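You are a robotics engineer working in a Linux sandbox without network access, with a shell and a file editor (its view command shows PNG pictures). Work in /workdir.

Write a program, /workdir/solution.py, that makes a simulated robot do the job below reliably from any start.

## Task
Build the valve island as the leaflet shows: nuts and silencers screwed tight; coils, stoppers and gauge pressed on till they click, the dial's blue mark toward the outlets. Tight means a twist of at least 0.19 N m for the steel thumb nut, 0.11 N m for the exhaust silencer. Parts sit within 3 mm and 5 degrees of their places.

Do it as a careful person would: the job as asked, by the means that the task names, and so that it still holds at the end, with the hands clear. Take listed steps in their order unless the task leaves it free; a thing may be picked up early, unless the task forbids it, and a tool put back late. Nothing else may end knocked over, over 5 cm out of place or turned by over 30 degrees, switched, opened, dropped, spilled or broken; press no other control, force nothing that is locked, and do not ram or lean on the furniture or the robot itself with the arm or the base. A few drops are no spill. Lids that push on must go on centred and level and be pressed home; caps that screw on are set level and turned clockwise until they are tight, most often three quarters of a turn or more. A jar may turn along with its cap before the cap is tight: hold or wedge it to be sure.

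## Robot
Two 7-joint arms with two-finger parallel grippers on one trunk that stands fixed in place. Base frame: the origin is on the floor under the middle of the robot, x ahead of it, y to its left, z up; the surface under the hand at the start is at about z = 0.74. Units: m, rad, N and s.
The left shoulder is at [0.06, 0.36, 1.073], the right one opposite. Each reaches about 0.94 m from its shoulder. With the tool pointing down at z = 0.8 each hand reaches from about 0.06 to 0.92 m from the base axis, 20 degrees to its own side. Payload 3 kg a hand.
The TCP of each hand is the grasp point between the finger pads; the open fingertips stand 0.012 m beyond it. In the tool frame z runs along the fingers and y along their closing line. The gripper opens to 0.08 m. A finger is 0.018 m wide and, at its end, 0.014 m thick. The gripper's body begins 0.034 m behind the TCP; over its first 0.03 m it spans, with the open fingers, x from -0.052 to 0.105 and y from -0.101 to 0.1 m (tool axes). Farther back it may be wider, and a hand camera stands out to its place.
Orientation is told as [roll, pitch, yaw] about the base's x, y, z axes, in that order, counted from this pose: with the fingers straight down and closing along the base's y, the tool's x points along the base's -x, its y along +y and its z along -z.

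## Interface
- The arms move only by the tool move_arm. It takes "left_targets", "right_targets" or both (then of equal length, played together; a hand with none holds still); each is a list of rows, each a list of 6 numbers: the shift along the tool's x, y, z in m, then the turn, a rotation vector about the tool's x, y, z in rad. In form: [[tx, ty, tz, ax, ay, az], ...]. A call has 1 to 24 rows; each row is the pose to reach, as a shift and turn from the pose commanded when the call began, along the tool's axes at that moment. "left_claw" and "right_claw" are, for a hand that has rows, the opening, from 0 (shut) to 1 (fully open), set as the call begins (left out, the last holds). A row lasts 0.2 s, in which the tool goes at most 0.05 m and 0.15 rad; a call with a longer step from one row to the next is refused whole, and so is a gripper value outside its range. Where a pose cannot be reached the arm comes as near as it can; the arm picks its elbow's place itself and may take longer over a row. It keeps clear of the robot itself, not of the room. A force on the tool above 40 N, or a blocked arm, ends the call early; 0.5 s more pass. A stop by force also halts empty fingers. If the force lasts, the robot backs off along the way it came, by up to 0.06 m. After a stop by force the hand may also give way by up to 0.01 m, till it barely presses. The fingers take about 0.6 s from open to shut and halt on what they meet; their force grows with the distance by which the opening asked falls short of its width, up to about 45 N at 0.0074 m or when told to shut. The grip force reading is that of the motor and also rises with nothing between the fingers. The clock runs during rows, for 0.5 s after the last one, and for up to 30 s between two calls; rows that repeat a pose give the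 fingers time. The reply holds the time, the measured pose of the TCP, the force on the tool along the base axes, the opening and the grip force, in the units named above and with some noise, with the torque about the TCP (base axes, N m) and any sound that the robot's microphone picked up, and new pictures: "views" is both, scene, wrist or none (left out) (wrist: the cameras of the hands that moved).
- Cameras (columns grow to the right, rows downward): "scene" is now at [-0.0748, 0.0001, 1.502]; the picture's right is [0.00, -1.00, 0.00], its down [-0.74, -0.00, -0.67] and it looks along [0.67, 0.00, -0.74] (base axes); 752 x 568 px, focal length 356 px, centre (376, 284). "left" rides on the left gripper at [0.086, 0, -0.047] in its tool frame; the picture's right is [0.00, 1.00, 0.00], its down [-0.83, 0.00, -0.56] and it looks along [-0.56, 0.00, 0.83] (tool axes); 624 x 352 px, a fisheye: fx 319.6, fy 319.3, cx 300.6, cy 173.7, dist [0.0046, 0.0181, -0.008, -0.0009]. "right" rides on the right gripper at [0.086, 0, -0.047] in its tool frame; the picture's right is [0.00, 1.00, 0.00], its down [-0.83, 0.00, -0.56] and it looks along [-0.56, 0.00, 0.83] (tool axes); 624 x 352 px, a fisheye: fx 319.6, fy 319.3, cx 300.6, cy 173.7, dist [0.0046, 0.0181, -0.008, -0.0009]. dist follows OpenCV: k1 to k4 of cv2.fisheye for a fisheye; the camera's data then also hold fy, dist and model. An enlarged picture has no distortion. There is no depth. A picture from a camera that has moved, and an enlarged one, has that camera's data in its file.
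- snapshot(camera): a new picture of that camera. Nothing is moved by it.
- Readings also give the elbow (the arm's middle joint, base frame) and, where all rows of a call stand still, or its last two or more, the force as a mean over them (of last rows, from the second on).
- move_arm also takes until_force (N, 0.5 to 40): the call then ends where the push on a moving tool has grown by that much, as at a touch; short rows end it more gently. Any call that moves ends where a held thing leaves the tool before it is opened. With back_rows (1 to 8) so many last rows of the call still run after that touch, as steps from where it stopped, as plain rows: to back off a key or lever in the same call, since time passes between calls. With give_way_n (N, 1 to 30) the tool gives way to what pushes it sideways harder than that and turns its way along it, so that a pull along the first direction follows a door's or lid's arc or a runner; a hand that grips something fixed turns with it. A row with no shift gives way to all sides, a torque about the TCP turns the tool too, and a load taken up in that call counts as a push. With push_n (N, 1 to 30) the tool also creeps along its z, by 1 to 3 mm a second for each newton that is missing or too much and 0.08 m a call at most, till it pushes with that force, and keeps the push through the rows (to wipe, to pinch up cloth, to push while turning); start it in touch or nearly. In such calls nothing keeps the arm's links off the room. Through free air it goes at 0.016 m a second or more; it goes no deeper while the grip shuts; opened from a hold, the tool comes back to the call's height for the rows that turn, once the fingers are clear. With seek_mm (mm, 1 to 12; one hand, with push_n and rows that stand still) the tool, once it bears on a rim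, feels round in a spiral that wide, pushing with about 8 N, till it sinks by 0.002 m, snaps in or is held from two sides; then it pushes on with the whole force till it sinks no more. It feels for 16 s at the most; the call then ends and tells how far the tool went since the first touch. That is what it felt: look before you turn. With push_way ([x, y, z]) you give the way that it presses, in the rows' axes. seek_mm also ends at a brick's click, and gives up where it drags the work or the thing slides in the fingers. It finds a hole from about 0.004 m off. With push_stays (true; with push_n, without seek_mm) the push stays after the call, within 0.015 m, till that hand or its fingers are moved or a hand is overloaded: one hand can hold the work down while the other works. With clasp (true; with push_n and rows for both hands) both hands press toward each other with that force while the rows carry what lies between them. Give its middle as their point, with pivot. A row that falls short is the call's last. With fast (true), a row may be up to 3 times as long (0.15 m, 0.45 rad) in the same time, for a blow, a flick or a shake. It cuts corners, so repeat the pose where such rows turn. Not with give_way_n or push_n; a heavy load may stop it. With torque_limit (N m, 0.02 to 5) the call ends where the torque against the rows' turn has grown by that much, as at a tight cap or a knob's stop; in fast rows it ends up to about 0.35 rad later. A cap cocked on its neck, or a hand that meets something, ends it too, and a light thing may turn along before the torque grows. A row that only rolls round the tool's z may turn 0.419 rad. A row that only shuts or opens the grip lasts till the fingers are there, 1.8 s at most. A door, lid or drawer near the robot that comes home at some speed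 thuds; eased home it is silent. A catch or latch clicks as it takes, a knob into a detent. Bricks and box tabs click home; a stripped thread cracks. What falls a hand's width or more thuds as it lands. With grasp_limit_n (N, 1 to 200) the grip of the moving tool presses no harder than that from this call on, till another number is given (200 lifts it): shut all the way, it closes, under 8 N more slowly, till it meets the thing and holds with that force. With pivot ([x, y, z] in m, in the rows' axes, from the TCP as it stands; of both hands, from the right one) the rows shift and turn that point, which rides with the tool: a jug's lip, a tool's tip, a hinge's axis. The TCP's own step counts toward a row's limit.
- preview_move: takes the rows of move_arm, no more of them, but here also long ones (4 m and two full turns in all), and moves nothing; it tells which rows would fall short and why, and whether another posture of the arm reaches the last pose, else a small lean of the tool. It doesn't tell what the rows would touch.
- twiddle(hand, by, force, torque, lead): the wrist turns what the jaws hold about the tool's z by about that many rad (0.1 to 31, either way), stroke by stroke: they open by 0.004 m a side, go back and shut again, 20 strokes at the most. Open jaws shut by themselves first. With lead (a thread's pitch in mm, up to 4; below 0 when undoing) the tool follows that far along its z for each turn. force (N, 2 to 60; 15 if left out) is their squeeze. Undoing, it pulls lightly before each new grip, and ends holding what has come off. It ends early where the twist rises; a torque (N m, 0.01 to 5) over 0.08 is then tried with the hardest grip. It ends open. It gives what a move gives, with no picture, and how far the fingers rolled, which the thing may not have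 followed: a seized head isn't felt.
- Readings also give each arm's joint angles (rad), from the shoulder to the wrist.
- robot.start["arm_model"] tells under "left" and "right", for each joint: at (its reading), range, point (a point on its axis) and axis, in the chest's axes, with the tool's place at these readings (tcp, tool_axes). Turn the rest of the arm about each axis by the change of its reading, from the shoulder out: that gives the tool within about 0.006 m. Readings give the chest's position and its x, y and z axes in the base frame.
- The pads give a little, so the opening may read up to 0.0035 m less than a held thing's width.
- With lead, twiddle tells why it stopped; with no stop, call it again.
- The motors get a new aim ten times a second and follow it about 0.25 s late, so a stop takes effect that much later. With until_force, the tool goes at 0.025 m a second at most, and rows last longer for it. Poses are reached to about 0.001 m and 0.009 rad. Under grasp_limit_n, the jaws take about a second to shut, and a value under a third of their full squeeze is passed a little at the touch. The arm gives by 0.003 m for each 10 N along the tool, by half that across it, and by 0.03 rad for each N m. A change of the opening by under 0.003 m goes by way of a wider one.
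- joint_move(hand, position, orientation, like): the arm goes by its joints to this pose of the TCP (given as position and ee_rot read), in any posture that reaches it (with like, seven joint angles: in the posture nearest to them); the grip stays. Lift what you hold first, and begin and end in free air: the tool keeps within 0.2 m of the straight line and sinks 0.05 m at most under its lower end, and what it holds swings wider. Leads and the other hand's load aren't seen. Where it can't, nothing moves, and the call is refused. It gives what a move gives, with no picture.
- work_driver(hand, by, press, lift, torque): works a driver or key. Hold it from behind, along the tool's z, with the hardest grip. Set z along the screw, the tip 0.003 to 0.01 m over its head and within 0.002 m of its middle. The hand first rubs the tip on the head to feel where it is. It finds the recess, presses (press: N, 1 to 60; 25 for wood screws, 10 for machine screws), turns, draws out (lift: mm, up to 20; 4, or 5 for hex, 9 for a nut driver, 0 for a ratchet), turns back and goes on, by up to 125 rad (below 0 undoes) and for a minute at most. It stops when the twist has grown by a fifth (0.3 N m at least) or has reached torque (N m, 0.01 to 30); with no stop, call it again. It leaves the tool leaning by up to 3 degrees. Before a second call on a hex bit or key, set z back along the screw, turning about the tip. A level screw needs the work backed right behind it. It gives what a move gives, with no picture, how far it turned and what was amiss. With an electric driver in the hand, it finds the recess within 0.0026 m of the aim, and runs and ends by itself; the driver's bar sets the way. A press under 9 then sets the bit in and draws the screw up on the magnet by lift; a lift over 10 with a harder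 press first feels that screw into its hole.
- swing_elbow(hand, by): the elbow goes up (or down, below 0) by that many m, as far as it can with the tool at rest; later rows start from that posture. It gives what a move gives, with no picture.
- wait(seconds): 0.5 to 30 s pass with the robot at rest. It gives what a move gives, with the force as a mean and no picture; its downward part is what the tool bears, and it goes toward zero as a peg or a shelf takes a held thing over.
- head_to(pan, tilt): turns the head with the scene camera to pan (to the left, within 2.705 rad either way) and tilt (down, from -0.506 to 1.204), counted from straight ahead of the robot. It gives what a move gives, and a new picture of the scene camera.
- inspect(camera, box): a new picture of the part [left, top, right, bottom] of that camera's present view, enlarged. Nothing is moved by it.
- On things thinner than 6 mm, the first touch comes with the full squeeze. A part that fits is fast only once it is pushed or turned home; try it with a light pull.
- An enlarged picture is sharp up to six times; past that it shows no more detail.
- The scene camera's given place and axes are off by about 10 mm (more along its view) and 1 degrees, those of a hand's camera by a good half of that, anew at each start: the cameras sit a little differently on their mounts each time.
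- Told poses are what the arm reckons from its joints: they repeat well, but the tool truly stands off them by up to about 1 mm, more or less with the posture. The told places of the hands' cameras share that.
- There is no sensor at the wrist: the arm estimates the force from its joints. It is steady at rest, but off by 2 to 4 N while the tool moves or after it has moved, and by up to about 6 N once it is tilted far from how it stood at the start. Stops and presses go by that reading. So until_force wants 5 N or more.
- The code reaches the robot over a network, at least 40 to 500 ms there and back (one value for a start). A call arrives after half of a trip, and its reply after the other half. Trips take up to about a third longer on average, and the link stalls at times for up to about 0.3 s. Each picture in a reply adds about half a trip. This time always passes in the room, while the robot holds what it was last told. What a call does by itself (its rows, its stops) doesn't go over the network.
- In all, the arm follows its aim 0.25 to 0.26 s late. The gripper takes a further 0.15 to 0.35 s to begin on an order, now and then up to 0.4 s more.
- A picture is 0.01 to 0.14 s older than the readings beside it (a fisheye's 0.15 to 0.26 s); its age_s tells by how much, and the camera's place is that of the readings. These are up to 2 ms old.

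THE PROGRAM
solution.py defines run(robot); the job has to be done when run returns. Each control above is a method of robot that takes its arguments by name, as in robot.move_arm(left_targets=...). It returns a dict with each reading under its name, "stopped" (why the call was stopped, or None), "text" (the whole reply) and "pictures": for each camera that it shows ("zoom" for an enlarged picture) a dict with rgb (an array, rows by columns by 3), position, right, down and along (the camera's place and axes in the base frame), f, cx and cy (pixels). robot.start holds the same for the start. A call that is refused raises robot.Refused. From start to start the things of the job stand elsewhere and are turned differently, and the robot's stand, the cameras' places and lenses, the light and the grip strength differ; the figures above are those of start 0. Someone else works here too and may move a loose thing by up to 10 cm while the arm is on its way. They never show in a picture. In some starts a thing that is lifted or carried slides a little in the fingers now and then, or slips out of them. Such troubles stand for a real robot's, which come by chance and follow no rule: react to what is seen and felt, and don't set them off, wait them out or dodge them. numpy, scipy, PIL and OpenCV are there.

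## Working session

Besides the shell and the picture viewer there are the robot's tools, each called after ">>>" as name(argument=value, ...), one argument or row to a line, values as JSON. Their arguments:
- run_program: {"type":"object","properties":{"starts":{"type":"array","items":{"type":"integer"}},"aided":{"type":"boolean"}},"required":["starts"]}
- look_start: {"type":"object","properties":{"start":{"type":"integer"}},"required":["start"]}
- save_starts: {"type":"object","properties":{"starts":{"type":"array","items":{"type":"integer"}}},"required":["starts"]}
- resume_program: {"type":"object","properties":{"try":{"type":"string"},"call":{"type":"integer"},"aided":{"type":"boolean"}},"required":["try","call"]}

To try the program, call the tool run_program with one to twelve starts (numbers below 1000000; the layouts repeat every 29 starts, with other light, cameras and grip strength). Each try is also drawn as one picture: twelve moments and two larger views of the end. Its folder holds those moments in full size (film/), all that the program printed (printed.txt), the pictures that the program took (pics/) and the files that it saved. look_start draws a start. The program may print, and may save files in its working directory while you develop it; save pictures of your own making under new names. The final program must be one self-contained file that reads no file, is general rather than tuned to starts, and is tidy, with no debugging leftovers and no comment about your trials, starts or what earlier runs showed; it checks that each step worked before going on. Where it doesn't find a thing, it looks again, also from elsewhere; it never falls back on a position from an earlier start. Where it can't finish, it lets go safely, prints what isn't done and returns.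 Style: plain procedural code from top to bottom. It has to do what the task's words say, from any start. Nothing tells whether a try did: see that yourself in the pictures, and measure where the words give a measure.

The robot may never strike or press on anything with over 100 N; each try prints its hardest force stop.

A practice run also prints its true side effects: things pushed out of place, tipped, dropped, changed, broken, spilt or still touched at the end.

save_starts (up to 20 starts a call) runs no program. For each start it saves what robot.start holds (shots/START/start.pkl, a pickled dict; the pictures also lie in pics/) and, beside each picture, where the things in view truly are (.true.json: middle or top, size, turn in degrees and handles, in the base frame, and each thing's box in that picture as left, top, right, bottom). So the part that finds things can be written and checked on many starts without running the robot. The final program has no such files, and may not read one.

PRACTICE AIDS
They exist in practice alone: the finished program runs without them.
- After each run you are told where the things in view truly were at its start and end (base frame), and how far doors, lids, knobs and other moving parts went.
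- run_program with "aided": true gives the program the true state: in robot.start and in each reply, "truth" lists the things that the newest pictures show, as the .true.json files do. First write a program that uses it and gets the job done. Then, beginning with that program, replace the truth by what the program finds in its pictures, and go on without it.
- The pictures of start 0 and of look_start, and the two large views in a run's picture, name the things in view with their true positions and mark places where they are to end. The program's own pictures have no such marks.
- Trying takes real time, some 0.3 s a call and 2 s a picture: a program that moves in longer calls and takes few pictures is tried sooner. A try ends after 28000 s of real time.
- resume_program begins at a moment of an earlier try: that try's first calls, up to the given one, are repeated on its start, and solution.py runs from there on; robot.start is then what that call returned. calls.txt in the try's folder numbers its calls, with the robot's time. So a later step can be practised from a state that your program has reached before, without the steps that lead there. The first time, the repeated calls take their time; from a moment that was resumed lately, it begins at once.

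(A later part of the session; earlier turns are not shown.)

>>> run_program(
  starts=[26,27,28,68,79,83],
)

```text
start 26: the program ran to its end; ended at 444 s after 128 calls; force stops 0; side effects: none; picture: runs/025_start26/film.png
truly, at the start (base frame, m): valve manifold middle [0.673, 0.037, 0.778], turned -164.0 degrees; solenoid valve middle [0.747, 0.467, 0.763], turned 119.0 degrees; solenoid valve middle [0.709, 0.379, 0.771], turned 174.0 degrees; solenoid valve middle [0.913, 0.28, 0.763], turned 117.0 degrees; solenoid valve middle [0.561, 0.395, 0.771], turned -143.0 degrees; clamp bar middle [0.538, 0.212, 0.752], turned 157.0 degrees; valve coil middle [0.722, 0.264, 0.76], turned 114.0 degrees; valve coil middle [0.855, 0.318, 0.752], turned -92.0 degrees; valve coil middle [0.678, 0.443, 0.752], turned 60.0 degrees; valve coil middle [0.776, -0.096, 0.752], turned 153.0 degrees; steel thumb nut middle [0.466, -0.167, 0.752], turned -90.0 degrees; exhaust silencer middle [0.78, -0.264, 0.768], turned -145.0 degrees; blanking stopper middle [0.634, -0.086, 0.753], turned 79.0 degrees; steel thumb nut middle [0.447, -0.109, 0.752], turned -117.0 degrees; exhaust silencer middle [0.767, -0.141, 0.76], turned -31.0 degrees; blanking stopper middle [0.539, -0.355, 0.761], turned -140.0 degrees
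truly, at the end (base frame, m): valve manifold middle [0.673, 0.037, 0.778], turned -164.0 degrees; solenoid valve middle [0.663, 0.001, 0.789], turned -165.0 degrees; solenoid valve middle [0.701, 0.012, 0.789], turned -164.0 degrees; solenoid valve middle [1.0, 0.272, 0.763], turned 128.0 degrees; solenoid valve middle [0.739, 0.023, 0.789], turned -164.0 degrees; clamp bar middle [0.538, 0.212, 0.752], turned 157.0 degrees; valve coil middle [0.722, 0.264, 0.76], turned 114.0 degrees; valve coil middle [0.855, 0.318, 0.752], turned -92.0 degrees; valve coil middle [0.678, 0.443, 0.752], turned 60.0 degrees; valve coil middle [0.776, -0.096, 0.752], turned 153.0 degrees; steel thumb nut middle [0.466, -0.167, 0.752], turned -90.0 degrees; exhaust silencer middle [0.78, -0.264, 0.768], turned -145.0 degrees; blanking stopper middle [0.634, -0.086, 0.753], turned 79.0 degrees; steel thumb nut middle [0.447, -0.109, 0.752], turned -117.0 degrees; exhaust silencer middle [0.767, -0.141, 0.76], turned -31.0 degrees; blanking stopper middle [0.539, -0.355, 0.761], turned -140.0 degrees
Trouble: the valve is not where it was a moment ago.
Trouble: no hand finds room to take a valve.
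Trouble: no hand finds room to take a valve.
Trouble: no hand finds room to take a valve.
Trouble: no hand finds room to take a valve.
Trouble: no hand finds room to take a valve.
Trouble: no hand finds room to take a valve.
Trouble: no hand finds room to take a valve.
Trouble: no hand finds room to take a valve.
Trouble: no hand finds room to take a valve.
Trouble: no hand finds room to take a valve.
Trouble: no hand finds room to take a valve.
Not done: valve, bar, nut, nut, nut, nut, silencer, silencer, coil, coil, coil, coil, stopper, stopper, gauge

start 27: the program ran to its end; ended at 1506 s after 705 calls; force stops 0; side effects: none; picture: runs/025_start27/film.png
truly, at the start (base frame, m): valve manifold middle [0.677, 0.0, 0.778], turned -90.0 degrees; solenoid valve middle [0.943, 0.351, 0.763], turned -164.0 degrees; solenoid valve middle [0.862, 0.427, 0.763], turned 38.0 degrees; solenoid valve middle [0.688, 0.204, 0.771], turned 162.0 degrees; solenoid valve middle [0.793, -0.014, 0.763], turned 89.0 degrees; clamp bar middle [0.566, 0.391, 0.752], turned 98.0 degrees; valve coil middle [0.747, 0.333, 0.76], turned 149.0 degrees; valve coil middle [0.548, 0.013, 0.752], turned 19.0 degrees; valve coil middle [0.483, 0.119, 0.752], turned -110.0 degrees; valve coil middle [0.78, 0.215, 0.76], turned -28.0 degrees; steel thumb nut middle [0.804, -0.091, 0.752], turned 21.0 degrees; exhaust silencer middle [0.499, -0.235, 0.76], turned 107.0 degrees; blanking stopper middle [0.806, -0.45, 0.753], turned -94.0 degrees; steel thumb nut middle [0.629, -0.401, 0.76], turned -115.0 degrees; exhaust silencer middle [0.737, -0.176, 0.768], turned 163.0 degrees; blanking stopper middle [0.605, -0.352, 0.761], turned -123.0 degrees
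truly, at the end (base frame, m): valve manifold middle [0.676, 0.002, 0.778], turned -92.0 degrees; solenoid valve middle [0.707, -0.019, 0.789], turned -92.0 degrees; solenoid valve middle [0.707, 0.021, 0.789], turned -92.0 degrees; solenoid valve middle [0.709, 0.061, 0.789], turned -91.0 degrees; solenoid valve middle [0.706, -0.059, 0.789], turned -92.0 degrees; clamp bar middle [0.694, 0.001, 0.8], turned 88.0 degrees; valve coil middle [0.721, -0.019, 0.809], turned 168.0 degrees; valve coil middle [0.72, -0.059, 0.809], turned 11.0 degrees; valve coil middle [0.723, 0.06, 0.809], turned 170.0 degrees; valve coil middle [0.721, 0.02, 0.809], turned -51.0 degrees; steel thumb nut middle [0.69, -0.101, 0.816], turned 107.0 degrees; exhaust silencer middle [0.644, 0.098, 0.777], turned -64.0 degrees; blanking stopper middle [0.642, 0.051, 0.769], turned 4.0 degrees; steel thumb nut middle [0.696, 0.103, 0.816], turned -66.0 degrees; exhaust silencer middle [0.639, -0.092, 0.777], turned 124.0 degrees; blanking stopper middle [0.64, -0.045, 0.769], turned 150.0 degrees
Trouble: the silencer is not where it was a moment ago.
The valve island is built.

start 28: the program ran to its end; ended at 1485 s after 617 calls; force stops 0; side effects: none; picture: runs/025_start28/film.png
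truly, at the start (base frame, m): valve manifold middle [0.671, -0.098, 0.778], turned -83.0 degrees; solenoid valve middle [0.659, 0.142, 0.771], turned -166.0 degrees; solenoid valve middle [0.774, 0.398, 0.763], turned 74.0 degrees; solenoid valve middle [0.807, 0.045, 0.768], turned 177.0 degrees; solenoid valve middle [0.663, 0.388, 0.763], turned 149.0 degrees; clamp bar middle [0.592, 0.185, 0.752], turned -90.0 degrees; valve coil middle [0.79, 0.237, 0.76], turned 156.0 degrees; valve coil middle [0.915, 0.138, 0.752], turned 44.0 degrees; valve coil middle [0.549, 0.033, 0.752], turned -10.0 degrees; valve coil middle [0.555, 0.187, 0.76], turned -10.0 degrees; steel thumb nut middle [0.521, -0.231, 0.752], turned 101.0 degrees; exhaust silencer middle [0.689, -0.485, 0.768], turned 116.0 degrees; blanking stopper middle [0.69, -0.261, 0.753], turned -167.0 degrees; steel thumb nut middle [0.79, -0.388, 0.76], turned -177.0 degrees; exhaust silencer middle [0.58, -0.402, 0.768], turned -152.0 degrees; blanking stopper middle [0.535, -0.146, 0.753], turned 106.0 degrees
truly, at the end (base frame, m): valve manifold middle [0.67, -0.1, 0.778], turned -84.0 degrees; solenoid valve middle [0.695, -0.037, 0.789], turned -84.0 degrees; solenoid valve middle [0.7, -0.076, 0.789], turned -84.0 degrees; solenoid valve middle [0.709, -0.155, 0.789], turned -83.0 degrees; solenoid valve middle [0.704, -0.116, 0.789], turned -84.0 degrees; clamp bar middle [0.688, -0.097, 0.8], turned -84.0 degrees; valve coil middle [0.718, -0.115, 0.809], turned 180.0 degrees; valve coil middle [0.723, -0.154, 0.809], turned -42.0 degrees; valve coil middle [0.709, -0.035, 0.809], turned 105.0 degrees; valve coil middle [0.714, -0.075, 0.809], turned -6.0 degrees; steel thumb nut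 middle [0.676, 0.004, 0.817], turned -133.0 degrees; exhaust silencer middle [0.647, -0.198, 0.777], turned -96.0 degrees; blanking stopper middle [0.642, -0.151, 0.769], turned 89.0 degrees; steel thumb nut middle [0.699, -0.199, 0.816], turned -106.0 degrees; exhaust silencer middle [0.625, -0.009, 0.777], turned -13.0 degrees; blanking stopper middle [0.631, -0.056, 0.769], turned 59.0 degrees
The valve island is built.

start 68: the program ran to its end; ended at 1812 s after 815 calls; force stops 0; side effects: none; picture: runs/025_start68/film.png
truly, at the start (base frame, m): valve manifold middle [0.747, -0.071, 0.778], turned -90.0 degrees; solenoid valve middle [0.921, 0.204, 0.763], turned -102.0 degrees; solenoid valve middle [0.83, 0.272, 0.771], turned 102.0 degrees; solenoid valve middle [0.519, 0.158, 0.763], turned -35.0 degrees; solenoid valve middle [0.73, 0.085, 0.752], turned -74.0 degrees; clamp bar middle [0.642, 0.235, 0.752], turned -90.0 degrees; valve coil middle [0.79, 0.37, 0.756], turned 122.0 degrees; valve coil middle [0.6, 0.331, 0.76], turned -138.0 degrees; valve coil middle [0.667, 0.398, 0.752], turned 8.0 degrees; valve coil middle [0.854, 0.062, 0.752], turned 143.0 degrees; steel thumb nut middle [0.8, -0.514, 0.752], turned 160.0 degrees; exhaust silencer middle [0.667, -0.404, 0.768], turned 18.0 degrees; blanking stopper middle [0.541, -0.17, 0.753], turned 169.0 degrees; steel thumb nut middle [0.826, -0.245, 0.76], turned -112.0 degrees; exhaust silencer middle [0.825, -0.296, 0.768], turned -117.0 degrees; blanking stopper middle [0.684, -0.222, 0.761], turned -23.0 degrees
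truly, at the end (base frame, m): valve manifold middle [0.747, -0.074, 0.778], turned -90.0 degrees; solenoid valve middle [0.779, -0.094, 0.789], turned -90.0 degrees; solenoid valve middle [0.779, -0.054, 0.789], turned -90.0 degrees; solenoid valve middle [0.779, -0.014, 0.789], turned -90.0 degrees; solenoid valve middle [0.779, -0.134, 0.789], turned -90.0 degrees; clamp bar middle [0.765, -0.073, 0.8], turned -90.0 degrees; valve coil middle [0.793, -0.094, 0.809], turned -29.0 degrees; valve coil middle [0.793, -0.134, 0.809], turned 177.0 degrees; valve coil middle [0.793, -0.014, 0.809], turned -122.0 degrees; valve coil middle [0.793, -0.054, 0.809], turned 62.0 degrees; steel thumb nut middle [0.764, 0.028, 0.817], turned -105.0 degrees; exhaust silencer middle [0.713, -0.169, 0.777], turned 16.0 degrees; blanking stopper middle [0.712, -0.026, 0.769], turned -50.0 degrees; steel thumb nut middle [0.765, -0.176, 0.816], turned 41.0 degrees; exhaust silencer middle [0.712, 0.021, 0.777], turned -39.0 degrees; blanking stopper middle [0.713, -0.122, 0.769], turned 32.0 degrees
Trouble: the stopper does not go into its seat.
The valve island is built.

start 79: the program ran to its end; ended at 1537 s after 685 calls; force stops 0; side effects: none; picture: runs/025_start79/film.png
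truly, at the start (base frame, m): valve manifold middle [0.679, 0.019, 0.778], turned -95.0 degrees; solenoid valve middle [0.757, 0.404, 0.771], turned 176.0 degrees; solenoid valve middle [0.832, 0.334, 0.768], turned -123.0 degrees; solenoid valve middle [0.778, 0.21, 0.771], turned -118.0 degrees; solenoid valve middle [0.681, 0.328, 0.771], turned -147.0 degrees; clamp bar middle [0.593, 0.342, 0.752], turned 68.0 degrees; valve coil middle [0.602, 0.191, 0.76], turned 85.0 degrees; valve coil middle [0.732, 0.462, 0.752], turned 1.0 degrees; valve coil middle [0.5, -0.013, 0.752], turned -23.0 degrees; valve coil middle [0.482, 0.089, 0.752], turned -99.0 degrees; steel thumb nut middle [0.892, -0.254, 0.752], turned 98.0 degrees; exhaust silencer middle [0.795, 0.038, 0.76], turned 57.0 degrees; blanking stopper middle [0.46, -0.16, 0.753], turned 103.0 degrees; steel thumb nut middle [0.706, -0.302, 0.76], turned -135.0 degrees; exhaust silencer middle [0.566, 0.021, 0.76], turned 159.0 degrees; blanking stopper middle [0.79, -0.181, 0.761], turned -164.0 degrees
truly, at the end (base frame, m): valve manifold middle [0.68, 0.019, 0.778], turned -94.0 degrees; solenoid valve middle [0.713, 0.036, 0.789], turned -94.0 degrees; solenoid valve middle [0.71, -0.003, 0.789], turned -94.0 degrees; solenoid valve middle [0.707, -0.043, 0.789], turned -94.0 degrees; solenoid valve middle [0.716, 0.076, 0.789], turned -94.0 degrees; clamp bar middle [0.698, 0.017, 0.8], turned 86.0 degrees; valve coil middle [0.73, 0.075, 0.809], turned -40.0 degrees; valve coil middle [0.727, 0.035, 0.809], turned 55.0 degrees; valve coil middle [0.724, -0.004, 0.809], turned -97.0 degrees; valve coil middle [0.721, -0.044, 0.809], turned -169.0 degrees; steel thumb nut middle [0.69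, -0.084, 0.816], turned -121.0 degrees; exhaust silencer middle [0.639, -0.073, 0.777], turned 65.0 degrees; blanking stopper middle [0.642, -0.027, 0.769], turned 149.0 degrees; steel thumb nut middle [0.704, 0.119, 0.816], turned -48.0 degrees; exhaust silencer middle [0.652, 0.116, 0.777], turned -31.0 degrees; blanking stopper middle [0.649, 0.069, 0.769], turned -158.0 degrees
Trouble: the stopper is not where it was a moment ago.
The valve island is built.

start 83: the program ran to its end; ended at 1704 s after 716 calls; force stops 0; side effects: none; picture: runs/025_start83/film.png
truly, at the start (base frame, m): valve manifold middle [0.751, -0.029, 0.778], turned -89.0 degrees; solenoid valve middle [0.524, 0.258, 0.77], turned 110.0 degrees; solenoid valve middle [0.83, 0.3, 0.768], turned 66.0 degrees; solenoid valve middle [0.643, 0.367, 0.771], turned -174.0 degrees; solenoid valve middle [0.627, -0.084, 0.763], turned 9.0 degrees; clamp bar middle [0.482, 0.016, 0.744], turned -94.0 degrees; valve coil middle [0.843, 0.42, 0.752], turned -138.0 degrees; valve coil middle [0.755, 0.39, 0.76], turned 26.0 degrees; valve coil middle [0.642, 0.129, 0.752], turned -158.0 degrees; valve coil middle [0.603, -0.021, 0.752], turned 162.0 degrees; steel thumb nut middle [0.918, -0.23, 0.752], turned -16.0 degrees; exhaust silencer middle [0.743, -0.306, 0.768], turned -104.0 degrees; blanking stopper middle [0.515, -0.252, 0.753], turned -18.0 degrees; steel thumb nut middle [0.564, -0.312, 0.76], turned 52.0 degrees; exhaust silencer middle [0.546, -0.13, 0.76], turned 174.0 degrees; blanking stopper middle [0.655, -0.402, 0.761], turned -98.0 degrees
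truly, at the end (base frame, m): valve manifold middle [0.75, -0.031, 0.778], turned -89.0 degrees; solenoid valve middle [0.782, -0.051, 0.789], turned -89.0 degrees; solenoid valve middle [0.783, -0.09, 0.789], turned -89.0 degrees; solenoid valve middle [0.781, 0.029, 0.789], turned -89.0 degrees; solenoid valve middle [0.782, -0.01, 0.789], turned -89.0 degrees; clamp bar middle [0.768, -0.03, 0.8], turned -89.0 degrees; valve coil middle [0.796, -0.01, 0.809], turned 177.0 degrees; valve coil middle [0.795, 0.029, 0.809], turned -68.0 degrees; valve coil middle [0.797, -0.09, 0.809], turned -150.0 degrees; valve coil middle [0.796, -0.05, 0.809], turned -142.0 degrees; steel thumb nut middle [0.769, -0.133, 0.816], turned 106.0 degrees; exhaust silencer middle [0.715, 0.064, 0.777], turned 103.0 degrees; blanking stopper middle [0.716, -0.079, 0.769], turned -142.0 degrees; steel thumb nut middle [0.767, 0.071, 0.816], turned 104.0 degrees; exhaust silencer middle [0.717, -0.126, 0.777], turned -63.0 degrees; blanking stopper middle [0.715, 0.017, 0.769], turned 32.0 degrees
Trouble: the bar has left the fingers.
Trouble: the nut is not where it was a moment ago.
Trouble: the gauge has left the fingers.
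The valve island is built.
```

```bash
cd /workdir && cut -c1-200 runs/025_start26/calls.txt | tail -75; ls runs/025_start26/pics | tail -60
```

```text
54 138.9 s move_arm
55 141.1 s move_arm
56 142.3 s move_arm
57 144.0 s move_arm
58 148.4 s move_arm
59 148.5 s inspect
60 151.6 s move_arm
61 152.8 s move_arm
62 154.5 s move_arm
63 156.1 s move_arm
64 157.5 s move_arm
65 158.7 s move_arm
66 159.7 s move_arm
67 159.7 s inspect
68 165.5 s move_arm
69 165.6 s inspect
70 168.8 s move_arm
71 168.9 s inspect
72 172.3 s move_arm
73 174.5 s move_arm
74 176.0 s move_arm
75 177.8 s move_arm
76 183.4 s move_arm
77 184.6 s move_arm
78 184.7 s inspect
79 188.3 s move_arm
80 190.4 s move_arm
81 191.8 s move_arm
82 193.4 s move_arm
83 194.9 s move_arm
84 196.3 s move_arm
85 197.7 s move_arm
86 198.9 s move_arm
87 199.0 s inspect
88 207.0 s move_arm
89 208.4 s move_arm
90 208.5 s inspect
91 217.3 s move_arm
92 217.4 s inspect
93 220.2 s move_arm
94 221.6 s move_arm
95 225.5 s move_arm
96 225.5 s inspect
97 225.7 s inspect
98 225.8 s inspect
99 250.5 s inspect
100 250.7 s inspect
101 250.8 s inspect
102 273.8 s inspect
103 273.9 s inspect
104 274.1 s inspect
105 294.1 s inspect
106 294.3 s inspect
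107 294.4 s inspect
108 313.8 s inspect
109 313.9 s inspect
110 314.1 s inspect
111 331.8 s inspect
112 331.9 s inspect
113 332.0 s inspect
114 352.6 s inspect
115 352.7 s inspect
116 352.9 s inspect
117 375.8 s inspect
118 375.9 s inspect
119 376.1 s inspect
120 396.5 s inspect
121 396.7 s inspect
122 396.8 s inspect
123 421.2 s inspect
124 421.4 s inspect
125 421.5 s inspect
126 443.7 s inspect
127 443.8 s inspect
128 444.0 s inspect
121_zoom.json
121_zoom.png
123_zoom.json
123_zoom.png
124_zoom.json
124_zoom.png
125_zoom.json
125_zoom.png
127_zoom.json
127_zoom.png
128_zoom.json
128_zoom.png
129_zoom.json
129_zoom.png
131_zoom.json
131_zoom.png
132_zoom.json
132_zoom.png
133_zoom.json
133_zoom.png
135_zoom.json
135_zoom.png
136_zoom.json
136_zoom.png
137_zoom.json
137_zoom.png
139_zoom.json
139_zoom.png
140_zoom.json
140_zoom.png
141_zoom.json
141_zoom.png
143_zoom.json
143_zoom.png
144_zoom.json
144_zoom.png
145_zoom.json
145_zoom.png
147_zoom.json
147_zoom.png
148_zoom.json
148_zoom.png
149_zoom.json
149_zoom.png
151_zoom.json
151_zoom.png
152_zoom.json
152_zoom.png
153_zoom.json
153_zoom.png
155_zoom.json
155_zoom.png
156_zoom.json
156_zoom.png
157_zoom.json
157_zoom.png
159_zoom.json
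159_zoom.png
160_zoom.json
160_zoom.png
```

View /workdir/runs/025_start26/film.png

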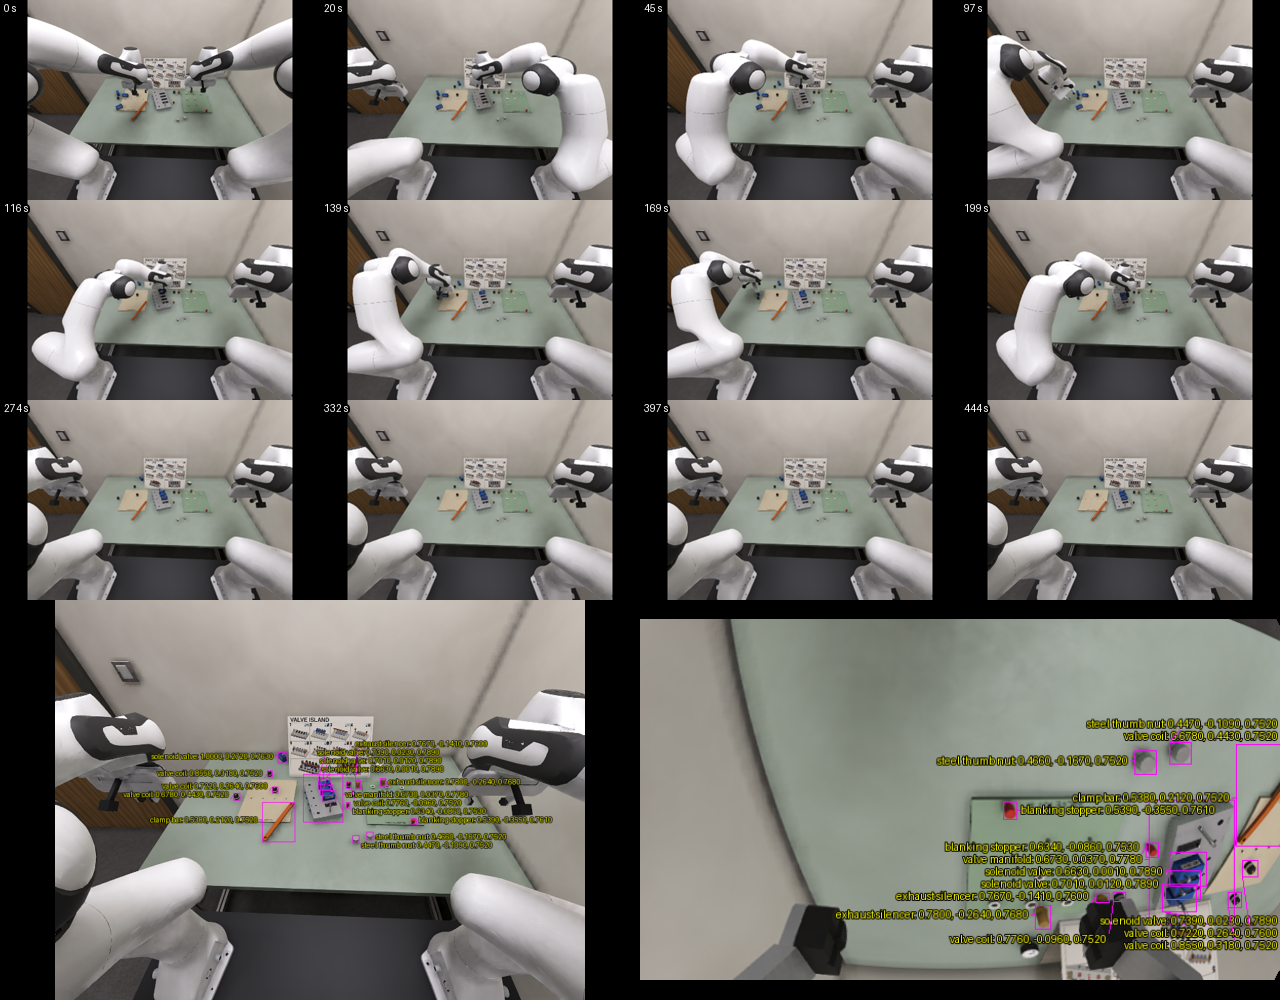

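```bash
cd /workdir && cat pm.py; sed -n 85,99p runs/025_start26/calls.txt; ls runs/025_start26/pics | grep png | sed -n 28,50p | tr '\n' ' '; ls runs/025_start26
```

```text
import sys,glob,cv2,numpy as np
# python3 pm.py RUN cols size first last  -> montage of the program's pictures between two calls
r=glob.glob('/workdir/runs/'+sys.argv[1])[0]; cols,size=int(sys.argv[2]),int(sys.argv[3])
fs=sorted(glob.glob(r+'/pics/*.png'),key=lambda f:int(f.split('/')[-1].split('_')[0]))
num=lambda f:int(f.split('/')[-1].split('_')[0])
if ',' in sys.argv[4]: want=[int(x) for x in sys.argv[4].split(',') if x]; fs=[f for f in fs if num(f) in want]
else: fs=[f for f in fs if int(sys.argv[4])<=num(f)<=int(sys.argv[5])]
rows=(len(fs)+cols-1)//cols; M=np.zeros((rows*size,cols*size,3),np.uint8)
for i,f in enumerate(fs):
    im=cv2.imread(f); s=size/max(im.shape[:2]); im=cv2.resize(im,None,fx=s,fy=s,interpolation=cv2.INTER_AREA)[:size,:size]
    cv2.putText(im,str(num(f)),(3,16),0,.6,(255,0,255),2); M[i//cols*size:i//cols*size+im.shape[0],i%cols*size:i%cols*size+im.shape[1]]=im
cv2.imwrite('/workdir/v/m.png',M)
85 197.7 s move_arm
86 198.9 s move_arm
87 199.0 s inspect
88 207.0 s move_arm
89 208.4 s move_arm
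90 208.5 s inspect
91 217.3 s move_arm
92 217.4 s inspect
93 220.2 s move_arm
94 221.6 s move_arm
95 225.5 s move_arm
96 225.5 s inspect
97 225.7 s inspect
98 225.8 s inspect
99 250.5 s inspect
089_zoom.png 097_zoom.png 108_zoom.png 111_zoom.png 114_zoom.png 118_zoom.png 119_zoom.png 120_zoom.png 121_zoom.png 123_zoom.png 124_zoom.png 125_zoom.png 127_zoom.png 128_zoom.png 129_zoom.png 131_zoom.png 132_zoom.png 133_zoom.png 135_zoom.png 136_zoom.png 137_zoom.png 139_zoom.png 140_zoom.png calls.txt
film
film.png
pics
printed.txt
solution.py
```

```bash
cd /workdir && cat src/d_arm.py
```

```text
# ---------------------------------------------------------------- arm kinematics

PARKED = {"left": shift(0.36, 0.52, 1.06) @ DOWN, "right": shift(0.37, -0.43, 1.06) @ DOWN}


def other_hand(hand):
    return HANDS[hand == "left"]


def arm_frames(hand, joints):
    """Tool poses, joint axes and joint places for joint angles (n, 7)."""
    model = S.arm_model[hand]
    rotation = np.tile(np.eye(3), (len(joints), 1, 1))
    offset = np.tile(S.chest, (len(joints), 1))
    axes, places = [], []
    for axis, point, angle in zip(model.axis, model.point, (joints - model.at).T):
        axes.append(rotation @ axis)
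        places.append(rotation @ point + offset)
        cross = np.cross(np.eye(3), axis)
        angle = angle[:, None, None]
        rotation = rotation @ (np.eye(3) + np.sin(angle) * cross + (1 - np.cos(angle)) * (cross @ cross))
        offset = places[-1] - rotation @ point
    tool = frame(rotation @ model.tcp + offset, rotation @ model.tool_axes.T)
    return tool, np.stack(axes, 1), np.stack(places, 1)


def joint_room(hand):
    """Usable joint ranges: short of the stops and of the fully stretched elbow."""
    low, high = S.arm_model[hand].range.T + np.array([[0.1], [-0.1]])
    low[3] = 0.53
    return low, high


def tool_misses(hand, joints, goals):
    """How each joint would move the tool, and how far that is from its goal; a radian counts as 0.3 m."""
    tool, axes, places = arm_frames(hand, joints)
    jacobian = np.concatenate([np.cross(axes, tool[:, None, :3, 3] - places), 0.3 * axes], 2)
    return jacobian, np.c_[goals[:, :3, 3] - tool[:, :3, 3], 0.3 * untwist(goals @ inverse(tool))[:, 3:]]


def least_motion(jacobian, error):
    square = np.swapaxes(jacobian, 1, 2) @ jacobian + 1e-4 * np.eye(6)
    return (jacobian @ np.linalg.solve(square, error[..., None]))[..., 0]


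def solve_from(hand, goals, joints):
    """Damped least-squares inverse kinematics from given first guesses."""
    low, high = joint_room(hand)
    joints = np.clip(joints, low, high)
    busy = np.arange(len(goals))
    reached = np.zeros(len(goals), bool)
    for step in range(45):
        now = joints[busy]
        jacobian, error = tool_misses(hand, now, goals[busy])
        reached[busy] = length(error) < 0.4 * MM
        relax = np.maximum(low + 0.35 - now, 0) - np.maximum(now - high + 0.35, 0)
        relax[:, 2] -= 0.15 * now[:, 2]
        relax *= step < 15
        error -= (relax[:, None] @ jacobian)[:, 0]
        change = least_motion(jacobian * np.where((now <= low) | (now >= high), 0.3, 1)[..., None], error) + relax
        change *= np.minimum(1, 0.5 / np.maximum(abs(change).max(1), 1e-9))[:, None]
        go_on = ~reached[busy] | (step < 12)
        joints[busy[go_on]] = np.clip(now + change, low, high)[go_on]
        busy = busy[go_on]
        if not len(busy):
            break
    return joints, reached


def led_joints(hand, way):
    """The joints along a way of tool poses. Led by its tool, an arm moves its joints as little as it can."""
    joints = [S.joints[hand][None]]
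    for pose in np.repeat(way, 2, 0):
        joints.append(joints[-1] + least_motion(*tool_misses(hand, joints[-1], pose[None])))
    return np.vstack(joints)


def posture_cost(hand, joints):
    """Near zero for an easy posture; grows near the stops, with a swung elbow and with a twisted forearm."""
    low, high = joint_room(hand)
    near_stop = np.maximum(0, 0.4 - np.minimum(joints - low, high - joints)) / 0.4
    twisted = 0.1 * joints[:, 4] ** 2 + 4 * np.maximum(abs(joints[:, 4]) - 1.6, 0)
    return (near_stop ** 2).sum(1) + 0.5 * joints[:, 2] ** 2 + twisted


def wrist_cost(hand, joints):
    """Grows where the last joint has little room left for turning a screw."""
    low, high = joint_room(hand)
    return 3 * np.maximum(1.2 - np.minimum(joints[..., 6] - low[6], high[6] - joints[..., 6]), 0)


def postures(hand, goals):
    """Joint angles for each goal and their cost, which is infinite out of reach."""
    model = S.arm_model[hand]
    best, cost = np.tile(model.at, (len(goals), 1)), np.full(len(goals), np.inf)
    away = goals[:, :3, 3] - shoulder(hand)
    wrist = length(away - 0.207 * goals[:, :3, 2])
    guess = np.tile([0, 0.5, 0, 1.7, 0, 0.9, 0], (len(goals), 1))
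    guess[:, 0] = np.arctan2(away[:, 1], away[:, 0]) * model.axis[0, 2]
    tool, axes, _ = arm_frames(hand, guess)
    roll = (untwist(goals @ inverse(tool))[:, 3:] * axes[:, 6]).sum(1)
    middle = model.range[6].mean()
    roll = wrapped(roll - middle)
    for swing, other_way in ((0, 0), (0, 1), (0.9, 0), (-0.9, 0)):
        todo = np.flatnonzero((cost > 1) & (wrist < 0.81) & ((abs(roll) > 2.2) | (not other_way)))
        if not len(todo):
            continue
        guess[:, 6] = middle + roll - other_way * 2 * np.pi * np.sign(roll)
        guess[:, 2], guess[:, 4] = swing, -swing
        joints, reached = solve_from(hand, goals[todo], guess[todo])
        new = np.where(reached & arm_is_clear(hand, joints), posture_cost(hand, joints), np.inf)
        better = new < cost[todo]
        best[todo[better]], cost[todo[better]] = joints[better], new[better]
    return best, cost


# ---------------------------------------------------------------- keeping clear

MAP_CORNER = np.array([0.1, -1.0])
MAP_SIZE = (1200, 2000)
MARGINS = (1, 2, 4, 7, 12)


def map_cell(points):
    """Flat index of the 1 mm map cell under each point."""
    row = np.clip(((points[..., 0] - MAP_CORNER[0]) / MM).astype(int), 0, MAP_SIZE[0] - 1)
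    column = np.clip(((points[..., 1] - MAP_CORNER[1]) / MM).astype(int), 0, MAP_SIZE[1] - 1)
    return row * MAP_SIZE[1] + column


def height_map(things):
    """How high the table, or the topmost of these things, stands in each map cell."""
    heights = np.full(MAP_SIZE, TABLE, np.float32)
    for thing in things:
        if thing.pose is not None:
            points = moved(thing.pose, shape(thing.kind).skin)
            np.maximum.at(heights.reshape(-1), map_cell(points), points[:, 2].astype(np.float32))
    return cv2.morphologyEx(heights, cv2.MORPH_CLOSE, np.ones((3, 3), np.uint8))


def bench_middle():
    return (S.mats[0].pose[:2, 3] + S.mats[1].pose[:2, 3]) / 2


def shoulder(hand):
    return S.chest + S.arm_model[hand].point[0]


def chart(without=()):
    """Make the height map of the bench, and copies of it widened by each margin."""
    heights = height_map([t for t in S.things if t not in without])
    if S.leaflet.pose is not None:
        back, right = ((bench_middle() + WALLS - MAP_CORNER) / MM).astype(int)
        heights[back:], heights[:, :max(right, 0)] = 2.0, 2.0
    S.heights = heights.reshape(-1)
    S.widened = [cv2.dilate(heights, cv2.getStructuringElement(cv2.MORPH_ELLIPSE, (2 * m + 1,) * 2)).reshape(-1)
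                 for m in MARGINS]
    S.roomy = cv2.dilate(heights, np.ones((41, 41), np.uint8)).reshape(-1)


def box_points(x, y, z, spacing):
    """Points on the faces, edges and corners of a box given in millimetres."""
    axes = [np.linspace(a, b, max(2, int(np.ceil((b - a) / spacing)) + 1)) for a, b in (x, y, z)]
    points = np.stack(grid(*axes), 1)
    outer = ((points == points.min(0)) | (points == points.max(0))).any(1)
    return points[outer] * MM


def hand_points(opening, closing):
    """Outline of the hand, with all that the fingers sweep between two openings."""
    outer, inner = opening / 2 / MM, closing / 2 / MM
    finger = np.vstack([box_points((-9, 9), (inner, outer + 15), (-9, 11.5), 6),
                        box_points((-10, 10), (outer + 12, outer + 21), (-18, -17), 7),
                        box_points((-11, 11), (outer + 12, outer + 27), (-27, -25), 7)])
    return np.vstack([finger, finger * [1, -1, 1]] + [box_points(*box) for box in HAND_BODY])


def clearance(poses, points):
    """The widest margin (mm) that points carried by each pose keep sideways; 0 if none."""
    margin = np.zeros(len(poses))
    for first in range(0, len(poses), 200):
        world = moved(poses[first:first + 200].astype(np.float32), points.astype(np.float32))
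        cell = map_cell(world)
        for width, heights in zip(MARGINS, S.widened):
            margin[first:first + 200][(world[..., 2] - heights[cell]).min(1) > 0.7 * MM] = width
    return margin


def arm_is_clear(hand, joints):
    """Whether wrist, forearm and elbow stay off the bench, the things on it, the walls and the other, parked hand."""
    tool, axes, places = arm_frames(hand, joints)
    wrist, elbow = places[:, 5], places[:, 3]
    middles = np.stack([wrist + 0.06 * axes[:, 5], wrist - 0.06 * axes[:, 5], places[:, 6],
                        wrist + 0.3 * (elbow - wrist), wrist + 0.6 * (elbow - wrist),
                        elbow + 0.05 * axes[:, 3], elbow - 0.05 * axes[:, 3]], 1)
    ball = unit(np.array([d for d in zip(*grid([-1, 0, 1], [-1, 0, 1], [-1, 0])) if any(d)], float))
    points = (middles[:, :, None] + 0.06 * ball).reshape(len(joints), -1, 3)
    own = np.concatenate([middles, moved(tool, np.outer([-0.06], UP))], 1)
    parked = moved(PARKED[other_hand(hand)], np.outer([-0.04, -0.2], UP))
    apart = length(own[:, :, None] - parked).min((1, 2)) > 0.3
    return apart & (points[..., 2] > S.roomy[map_cell(points)]).all(1)


# ---------------------------------------------------------------- moving

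def note(reply):
    """Keep the readings of a reply."""
    for hand in HANDS:
        angles = Rotation.from_euler("xyz", reply[hand + "_ee_rot"]).as_matrix()
        S.tool[hand] = frame(reply[hand + "_position"], angles) @ DOWN
        S.joints[hand] = np.array(reply[hand + "_joint angles"])
        S.width[hand] = reply[hand + "_width"]
        if S.held[hand]:
            S.held[hand].part.pose = S.tool[hand] @ S.held[hand].pose
    return listen(reply)


def check_grip(hand, stop):
    """After a move, make sure that the hand still has what it held."""
    held = S.held[hand]
    if held and (S.width[hand] < 4 * MM or "left the tool" in stop):
        S.held[hand] = None
        raise Trouble(f"the {held.part.kind} has left the fingers")


def play_rows(hand, poses, opening=None, **options):
    """One call of move_arm through these tool poses. Tracks the commanded pose, which a stop leaves on the way."""
    way = np.concatenate([S.aim[hand][None], poses])
    options[hand + "_targets"] = untwist(inverse(way[0]) @ poses).tolist()
    if opening is not None:
        options[hand + "_claw"] = float(np.clip(opening / 0.08, 0, 1))
    reply = note(S.robot.move_arm(**options))
    aim, stop = poses[-1], reply["stopped"] or ""
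    if stop:
        passed = blend(way[:-1], way[1:], np.linspace(0, 1, 41)).reshape(-1, 4, 4)
        aim = passed[np.argmin(length(untwist(inverse(passed) @ S.tool[hand]) / MM_DEG))]
    S.aim[hand] = S.tool[hand] if "push_n" in options or "measured" in stop or off_goal(hand, aim) else aim
    check_grip(hand, stop)
    return reply


def trim(hand):
    """In free air, count the tool's standing error toward the commanded pose, so that later moves make up for it."""
    error = untwist(inverse(S.aim[hand]) @ S.tool[hand]).reshape(2, 3)
    gain = np.maximum(0.3, 1 - np.array([0.5 * MM, 0.3 * DEG]) / np.maximum(length(error), 1e-9))
    S.aim[hand] = S.aim[hand] @ twist((error * gain[:, None]).ravel())


def rows_along(way, speed):
    """Rows along a way of poses, shorter near the bench, and for each the index of the pose that it has passed."""
    steps = untwist(inverse(way[:-1]) @ way[1:])
    speed = np.minimum(speed, np.interp(way[1:, 2, 3] - TABLE, [0.08, 0.16], [0.018, 0.046]))
    effort = np.r_[0, np.cumsum(np.maximum(length(steps[:, :3]) / speed, length(steps[:, 3:]) / 0.14) + 1e-9)]
    marks = np.interp(np.linspace(0, effort[-1], int(effort[-1]) + 2)[1:], effort, np.arange(len(way)))
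    passed = np.minimum(marks.astype(int), len(steps) - 1)
    return way[passed] @ twist(steps[passed] * (marks - passed)[:, None]), passed


def follow(hand, way, speed=0.046, opening=None, **options):
    """Go along a way of poses and come to rest at its end."""
    while True:
        poses, passed = rows_along(np.concatenate([S.aim[hand][None], way]), speed)
        if len(poses) <= 21:
            return play_rows(hand, np.concatenate([poses, poses[-1:]]), opening, **options)
        reply = play_rows(hand, poses[:20], opening, **options)
        if reply["stopped"] or "out of reach" in reply["text"]:
            return reply
        way = way[passed[19]:]


def off_goal(hand, goal):
    off = untwist(inverse(goal) @ S.tool[hand])
    return length(off[:3]) > 3 * MM or length(off[3:]) > 0.03


def glide(hand, goal, speed=0.046):
    """Straight move through free air; on the way down it ends at a touch."""
    options = {"until_force": 14} if goal[2, 3] < S.aim[hand][2, 3] else {}
    for _ in range(2):
        stop = follow(hand, goal[None], speed, **options)["stopped"]
        if stop:
            raise Trouble(f"the {hand} hand was stopped on its way ({stop})")
        if not off_goal(hand, goal):
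            return trim(hand)
        log("off goal", untwist(inverse(goal) @ S.tool[hand]) / MM_DEG)  # DEV
    raise Trouble(f"the {hand} hand did not arrive")


def touch(hand, goal, force=6.0):
    """Slow straight move that ends at a touch. Tells whether it did."""
    return bool(follow(hand, goal[None], 4 * MM, until_force=force)["stopped"])


def set_fingers(hand, opening, force=None, rows=1):
    options = {} if force is None else {"grasp_limit_n": force}
    return play_rows(hand, np.tile(S.aim[hand], (rows, 1, 1)), opening, **options)


def free_way(hand, goal, joints, opening):
    """A way for the tool and what it holds to a goal: straight for the joints, and arched as high as it must be."""
    held = S.held[hand]
    chart(without=[held.part] if held else [])
    points = hand_points(max(S.width[hand], opening or 0), S.width[hand])
    if held:
        points = np.vstack([points, moved(held.pose, shape(held.part.kind).points)])
    share = np.linspace(0, 1, 61)[1:]
    way = arm_frames(hand, S.joints[hand] + np.outer(share, joints - S.joints[hand]))[0]
    way = way @ blend(np.eye(4), inverse(way[-1]) @ goal, share)
    inward = unit((shoulder(hand) - way[:, :3, 3]) * [1, 1, 0])
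    arch = np.minimum(1, np.minimum(share, 1 - share) / 0.15)[:, None]
    best, most = way, -1
    for rise, pull in ((0, 0), (0.03, 0.01), (0.03, 0.06), (0.07, 0.03), (0.07, 0.12), (0.13, 0.1), (0.1, 0.2)):
        arched = frame(arch * (rise * UP + pull * inward)) @ way
        margins = clearance(shift(z=-10 * MM) @ arched, points)
        worth = np.sort(margins)[:12].sum()
        if worth > most:
            best, most = arched, worth
        if margins.min() >= min(MARGINS[-1], max(margins[[0, -1]].min(), 1)):
            return arched
    return best


def lead(hand, way, opening=None):
    """Lead the tool along a way through free air."""
    if stop := follow(hand, way, opening=opening)["stopped"]:
        raise Trouble(f"the {hand} hand was stopped on its way ({stop})")


def keeps_clear(hand, led):
    """Whether an arm that goes through these joints is clear, at the latest soon after it has set out."""
    clear = arm_is_clear(hand, led)
    return clear[min(np.argmax(clear), 20):].all()


def leads_well(hand, way, joints):
    """Whether the arm, led along a way, keeps clear and within its ranges, and ends in about this posture."""
    led, (low, high) = led_joints(hand, way), S.arm_model[hand].range.T
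    log("led", abs(led[-1] - joints).max().round(2), keeps_clear(hand, led), ((led > low) & (led < high)).all())  # DEV
    return abs(led[-1] - joints).max() < 0.6 and ((led > low) & (led < high)).all() and keeps_clear(hand, led)


def raised(hand, pose, joints):
    """A pose well above the bench near this one, and its joints."""
    inward = unit((shoulder(hand) - pose[:3, 3]) * [1, 1, 0])
    poses = frame(max(TABLE + 0.21 - pose[2, 3], 0) * UP + np.outer([0, 0.04, 0.08, 0.12, -0.06], inward)) @ pose
    found, reached = solve_from(hand, poses, np.tile(joints, (len(poses), 1)))
    return poses[np.argmax(reached)], found[np.argmax(reached)]


def swing_arm(hand, goal, joints):
    """One call of joint_move. Tells whether the robot found a way."""
    angles = Rotation.from_matrix((goal @ DOWN)[:3, :3]).as_euler("xyz")
    try:
        reply = note(S.robot.joint_move(hand=hand, position=goal[:3, 3].tolist(), orientation=angles.tolist(),
                                        like=joints.tolist()))
    except S.robot.Refused:
        log("refused", S.joints[hand], joints)  # DEV
        return False
    S.aim[hand] = S.tool[hand] if off_goal(hand, goal) else goal
    check_grip(hand, reply["stopped"] or "")
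    if reply["stopped"]:
        raise Trouble(f"the {hand} arm was stopped in a change of posture ({reply['stopped']})")
    return True


def change_posture(hand, goal, joints):
    """Go by the joints, high above the bench, to over the goal. Where that is refused, lead the tool part way."""
    log("posture", S.joints[hand], joints)  # DEV
    lead(hand, free_way(hand, *raised(hand, S.aim[hand], S.joints[hand]), None))
    goal, joints = raised(hand, goal, joints)
    for share in (0.25, 0.35, 0.5, 1):
        if swing_arm(hand, goal, joints):
            return
        leg = S.joints[hand] + share * (joints - S.joints[hand])
        way = free_way(hand, *raised(hand, arm_frames(hand, leg[None])[0][0], leg), None)
        if not keeps_clear(hand, led_joints(hand, way)):
            raise Trouble(f"the {hand} arm finds no way to change its posture")
        lead(hand, way)


def travel(hand, goal, joints, opening=None):
    """Take the hand to a pose in free air: by the joints where leading the tool would swing the elbow astray."""
    if goal is not PARKED[hand]:
        park(other_hand(hand))
    way = free_way(hand, goal, joints, opening)
    if direct := leads_well(hand, way, joints):
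        lead(hand, way, opening)
    if not direct or off_goal(hand, goal) or abs(S.joints[hand] - joints).max() > 0.8:
        change_posture(hand, goal, joints)
        lead(hand, free_way(hand, goal, joints, opening), opening)
    if off_goal(hand, goal):
        raise Trouble(f"the {hand} hand did not arrive")
    trim(hand)


def park(hand):
    if off_goal(hand, PARKED[hand]):
        travel(hand, PARKED[hand], postures(hand, PARKED[hand][None])[0][0])
```

```bash
cd /workdir && python3 pm.py 025_start26 3 420 "108,111,114,119,120,121,"; cat runs/025_start26/pics/111_zoom.json | head -c 900; echo; cat runs/025_start26/pics/114_zoom.json | head -c 900
```

```text
{"position": [0.9129, 0.2861, 0.9593], "right": [0.2565, -0.9665, -0.004], "down": [-0.9665, -0.2565, -0.0074], "along": [0.006, 0.0058, -1.0], "f": 418.4, "cx": 314.2, "cy": 306.9, "age_s": 0.2}
{"position": [0.8086, 0.3519, 0.8235], "right": [0.6409, 0.7677, -0.0026], "down": [0.3357, -0.2772, 0.9003], "along": [0.6904, -0.5779, -0.4354], "f": 577.9, "cx": 275.0, "cy": 331.1, "age_s": 0.174}
```

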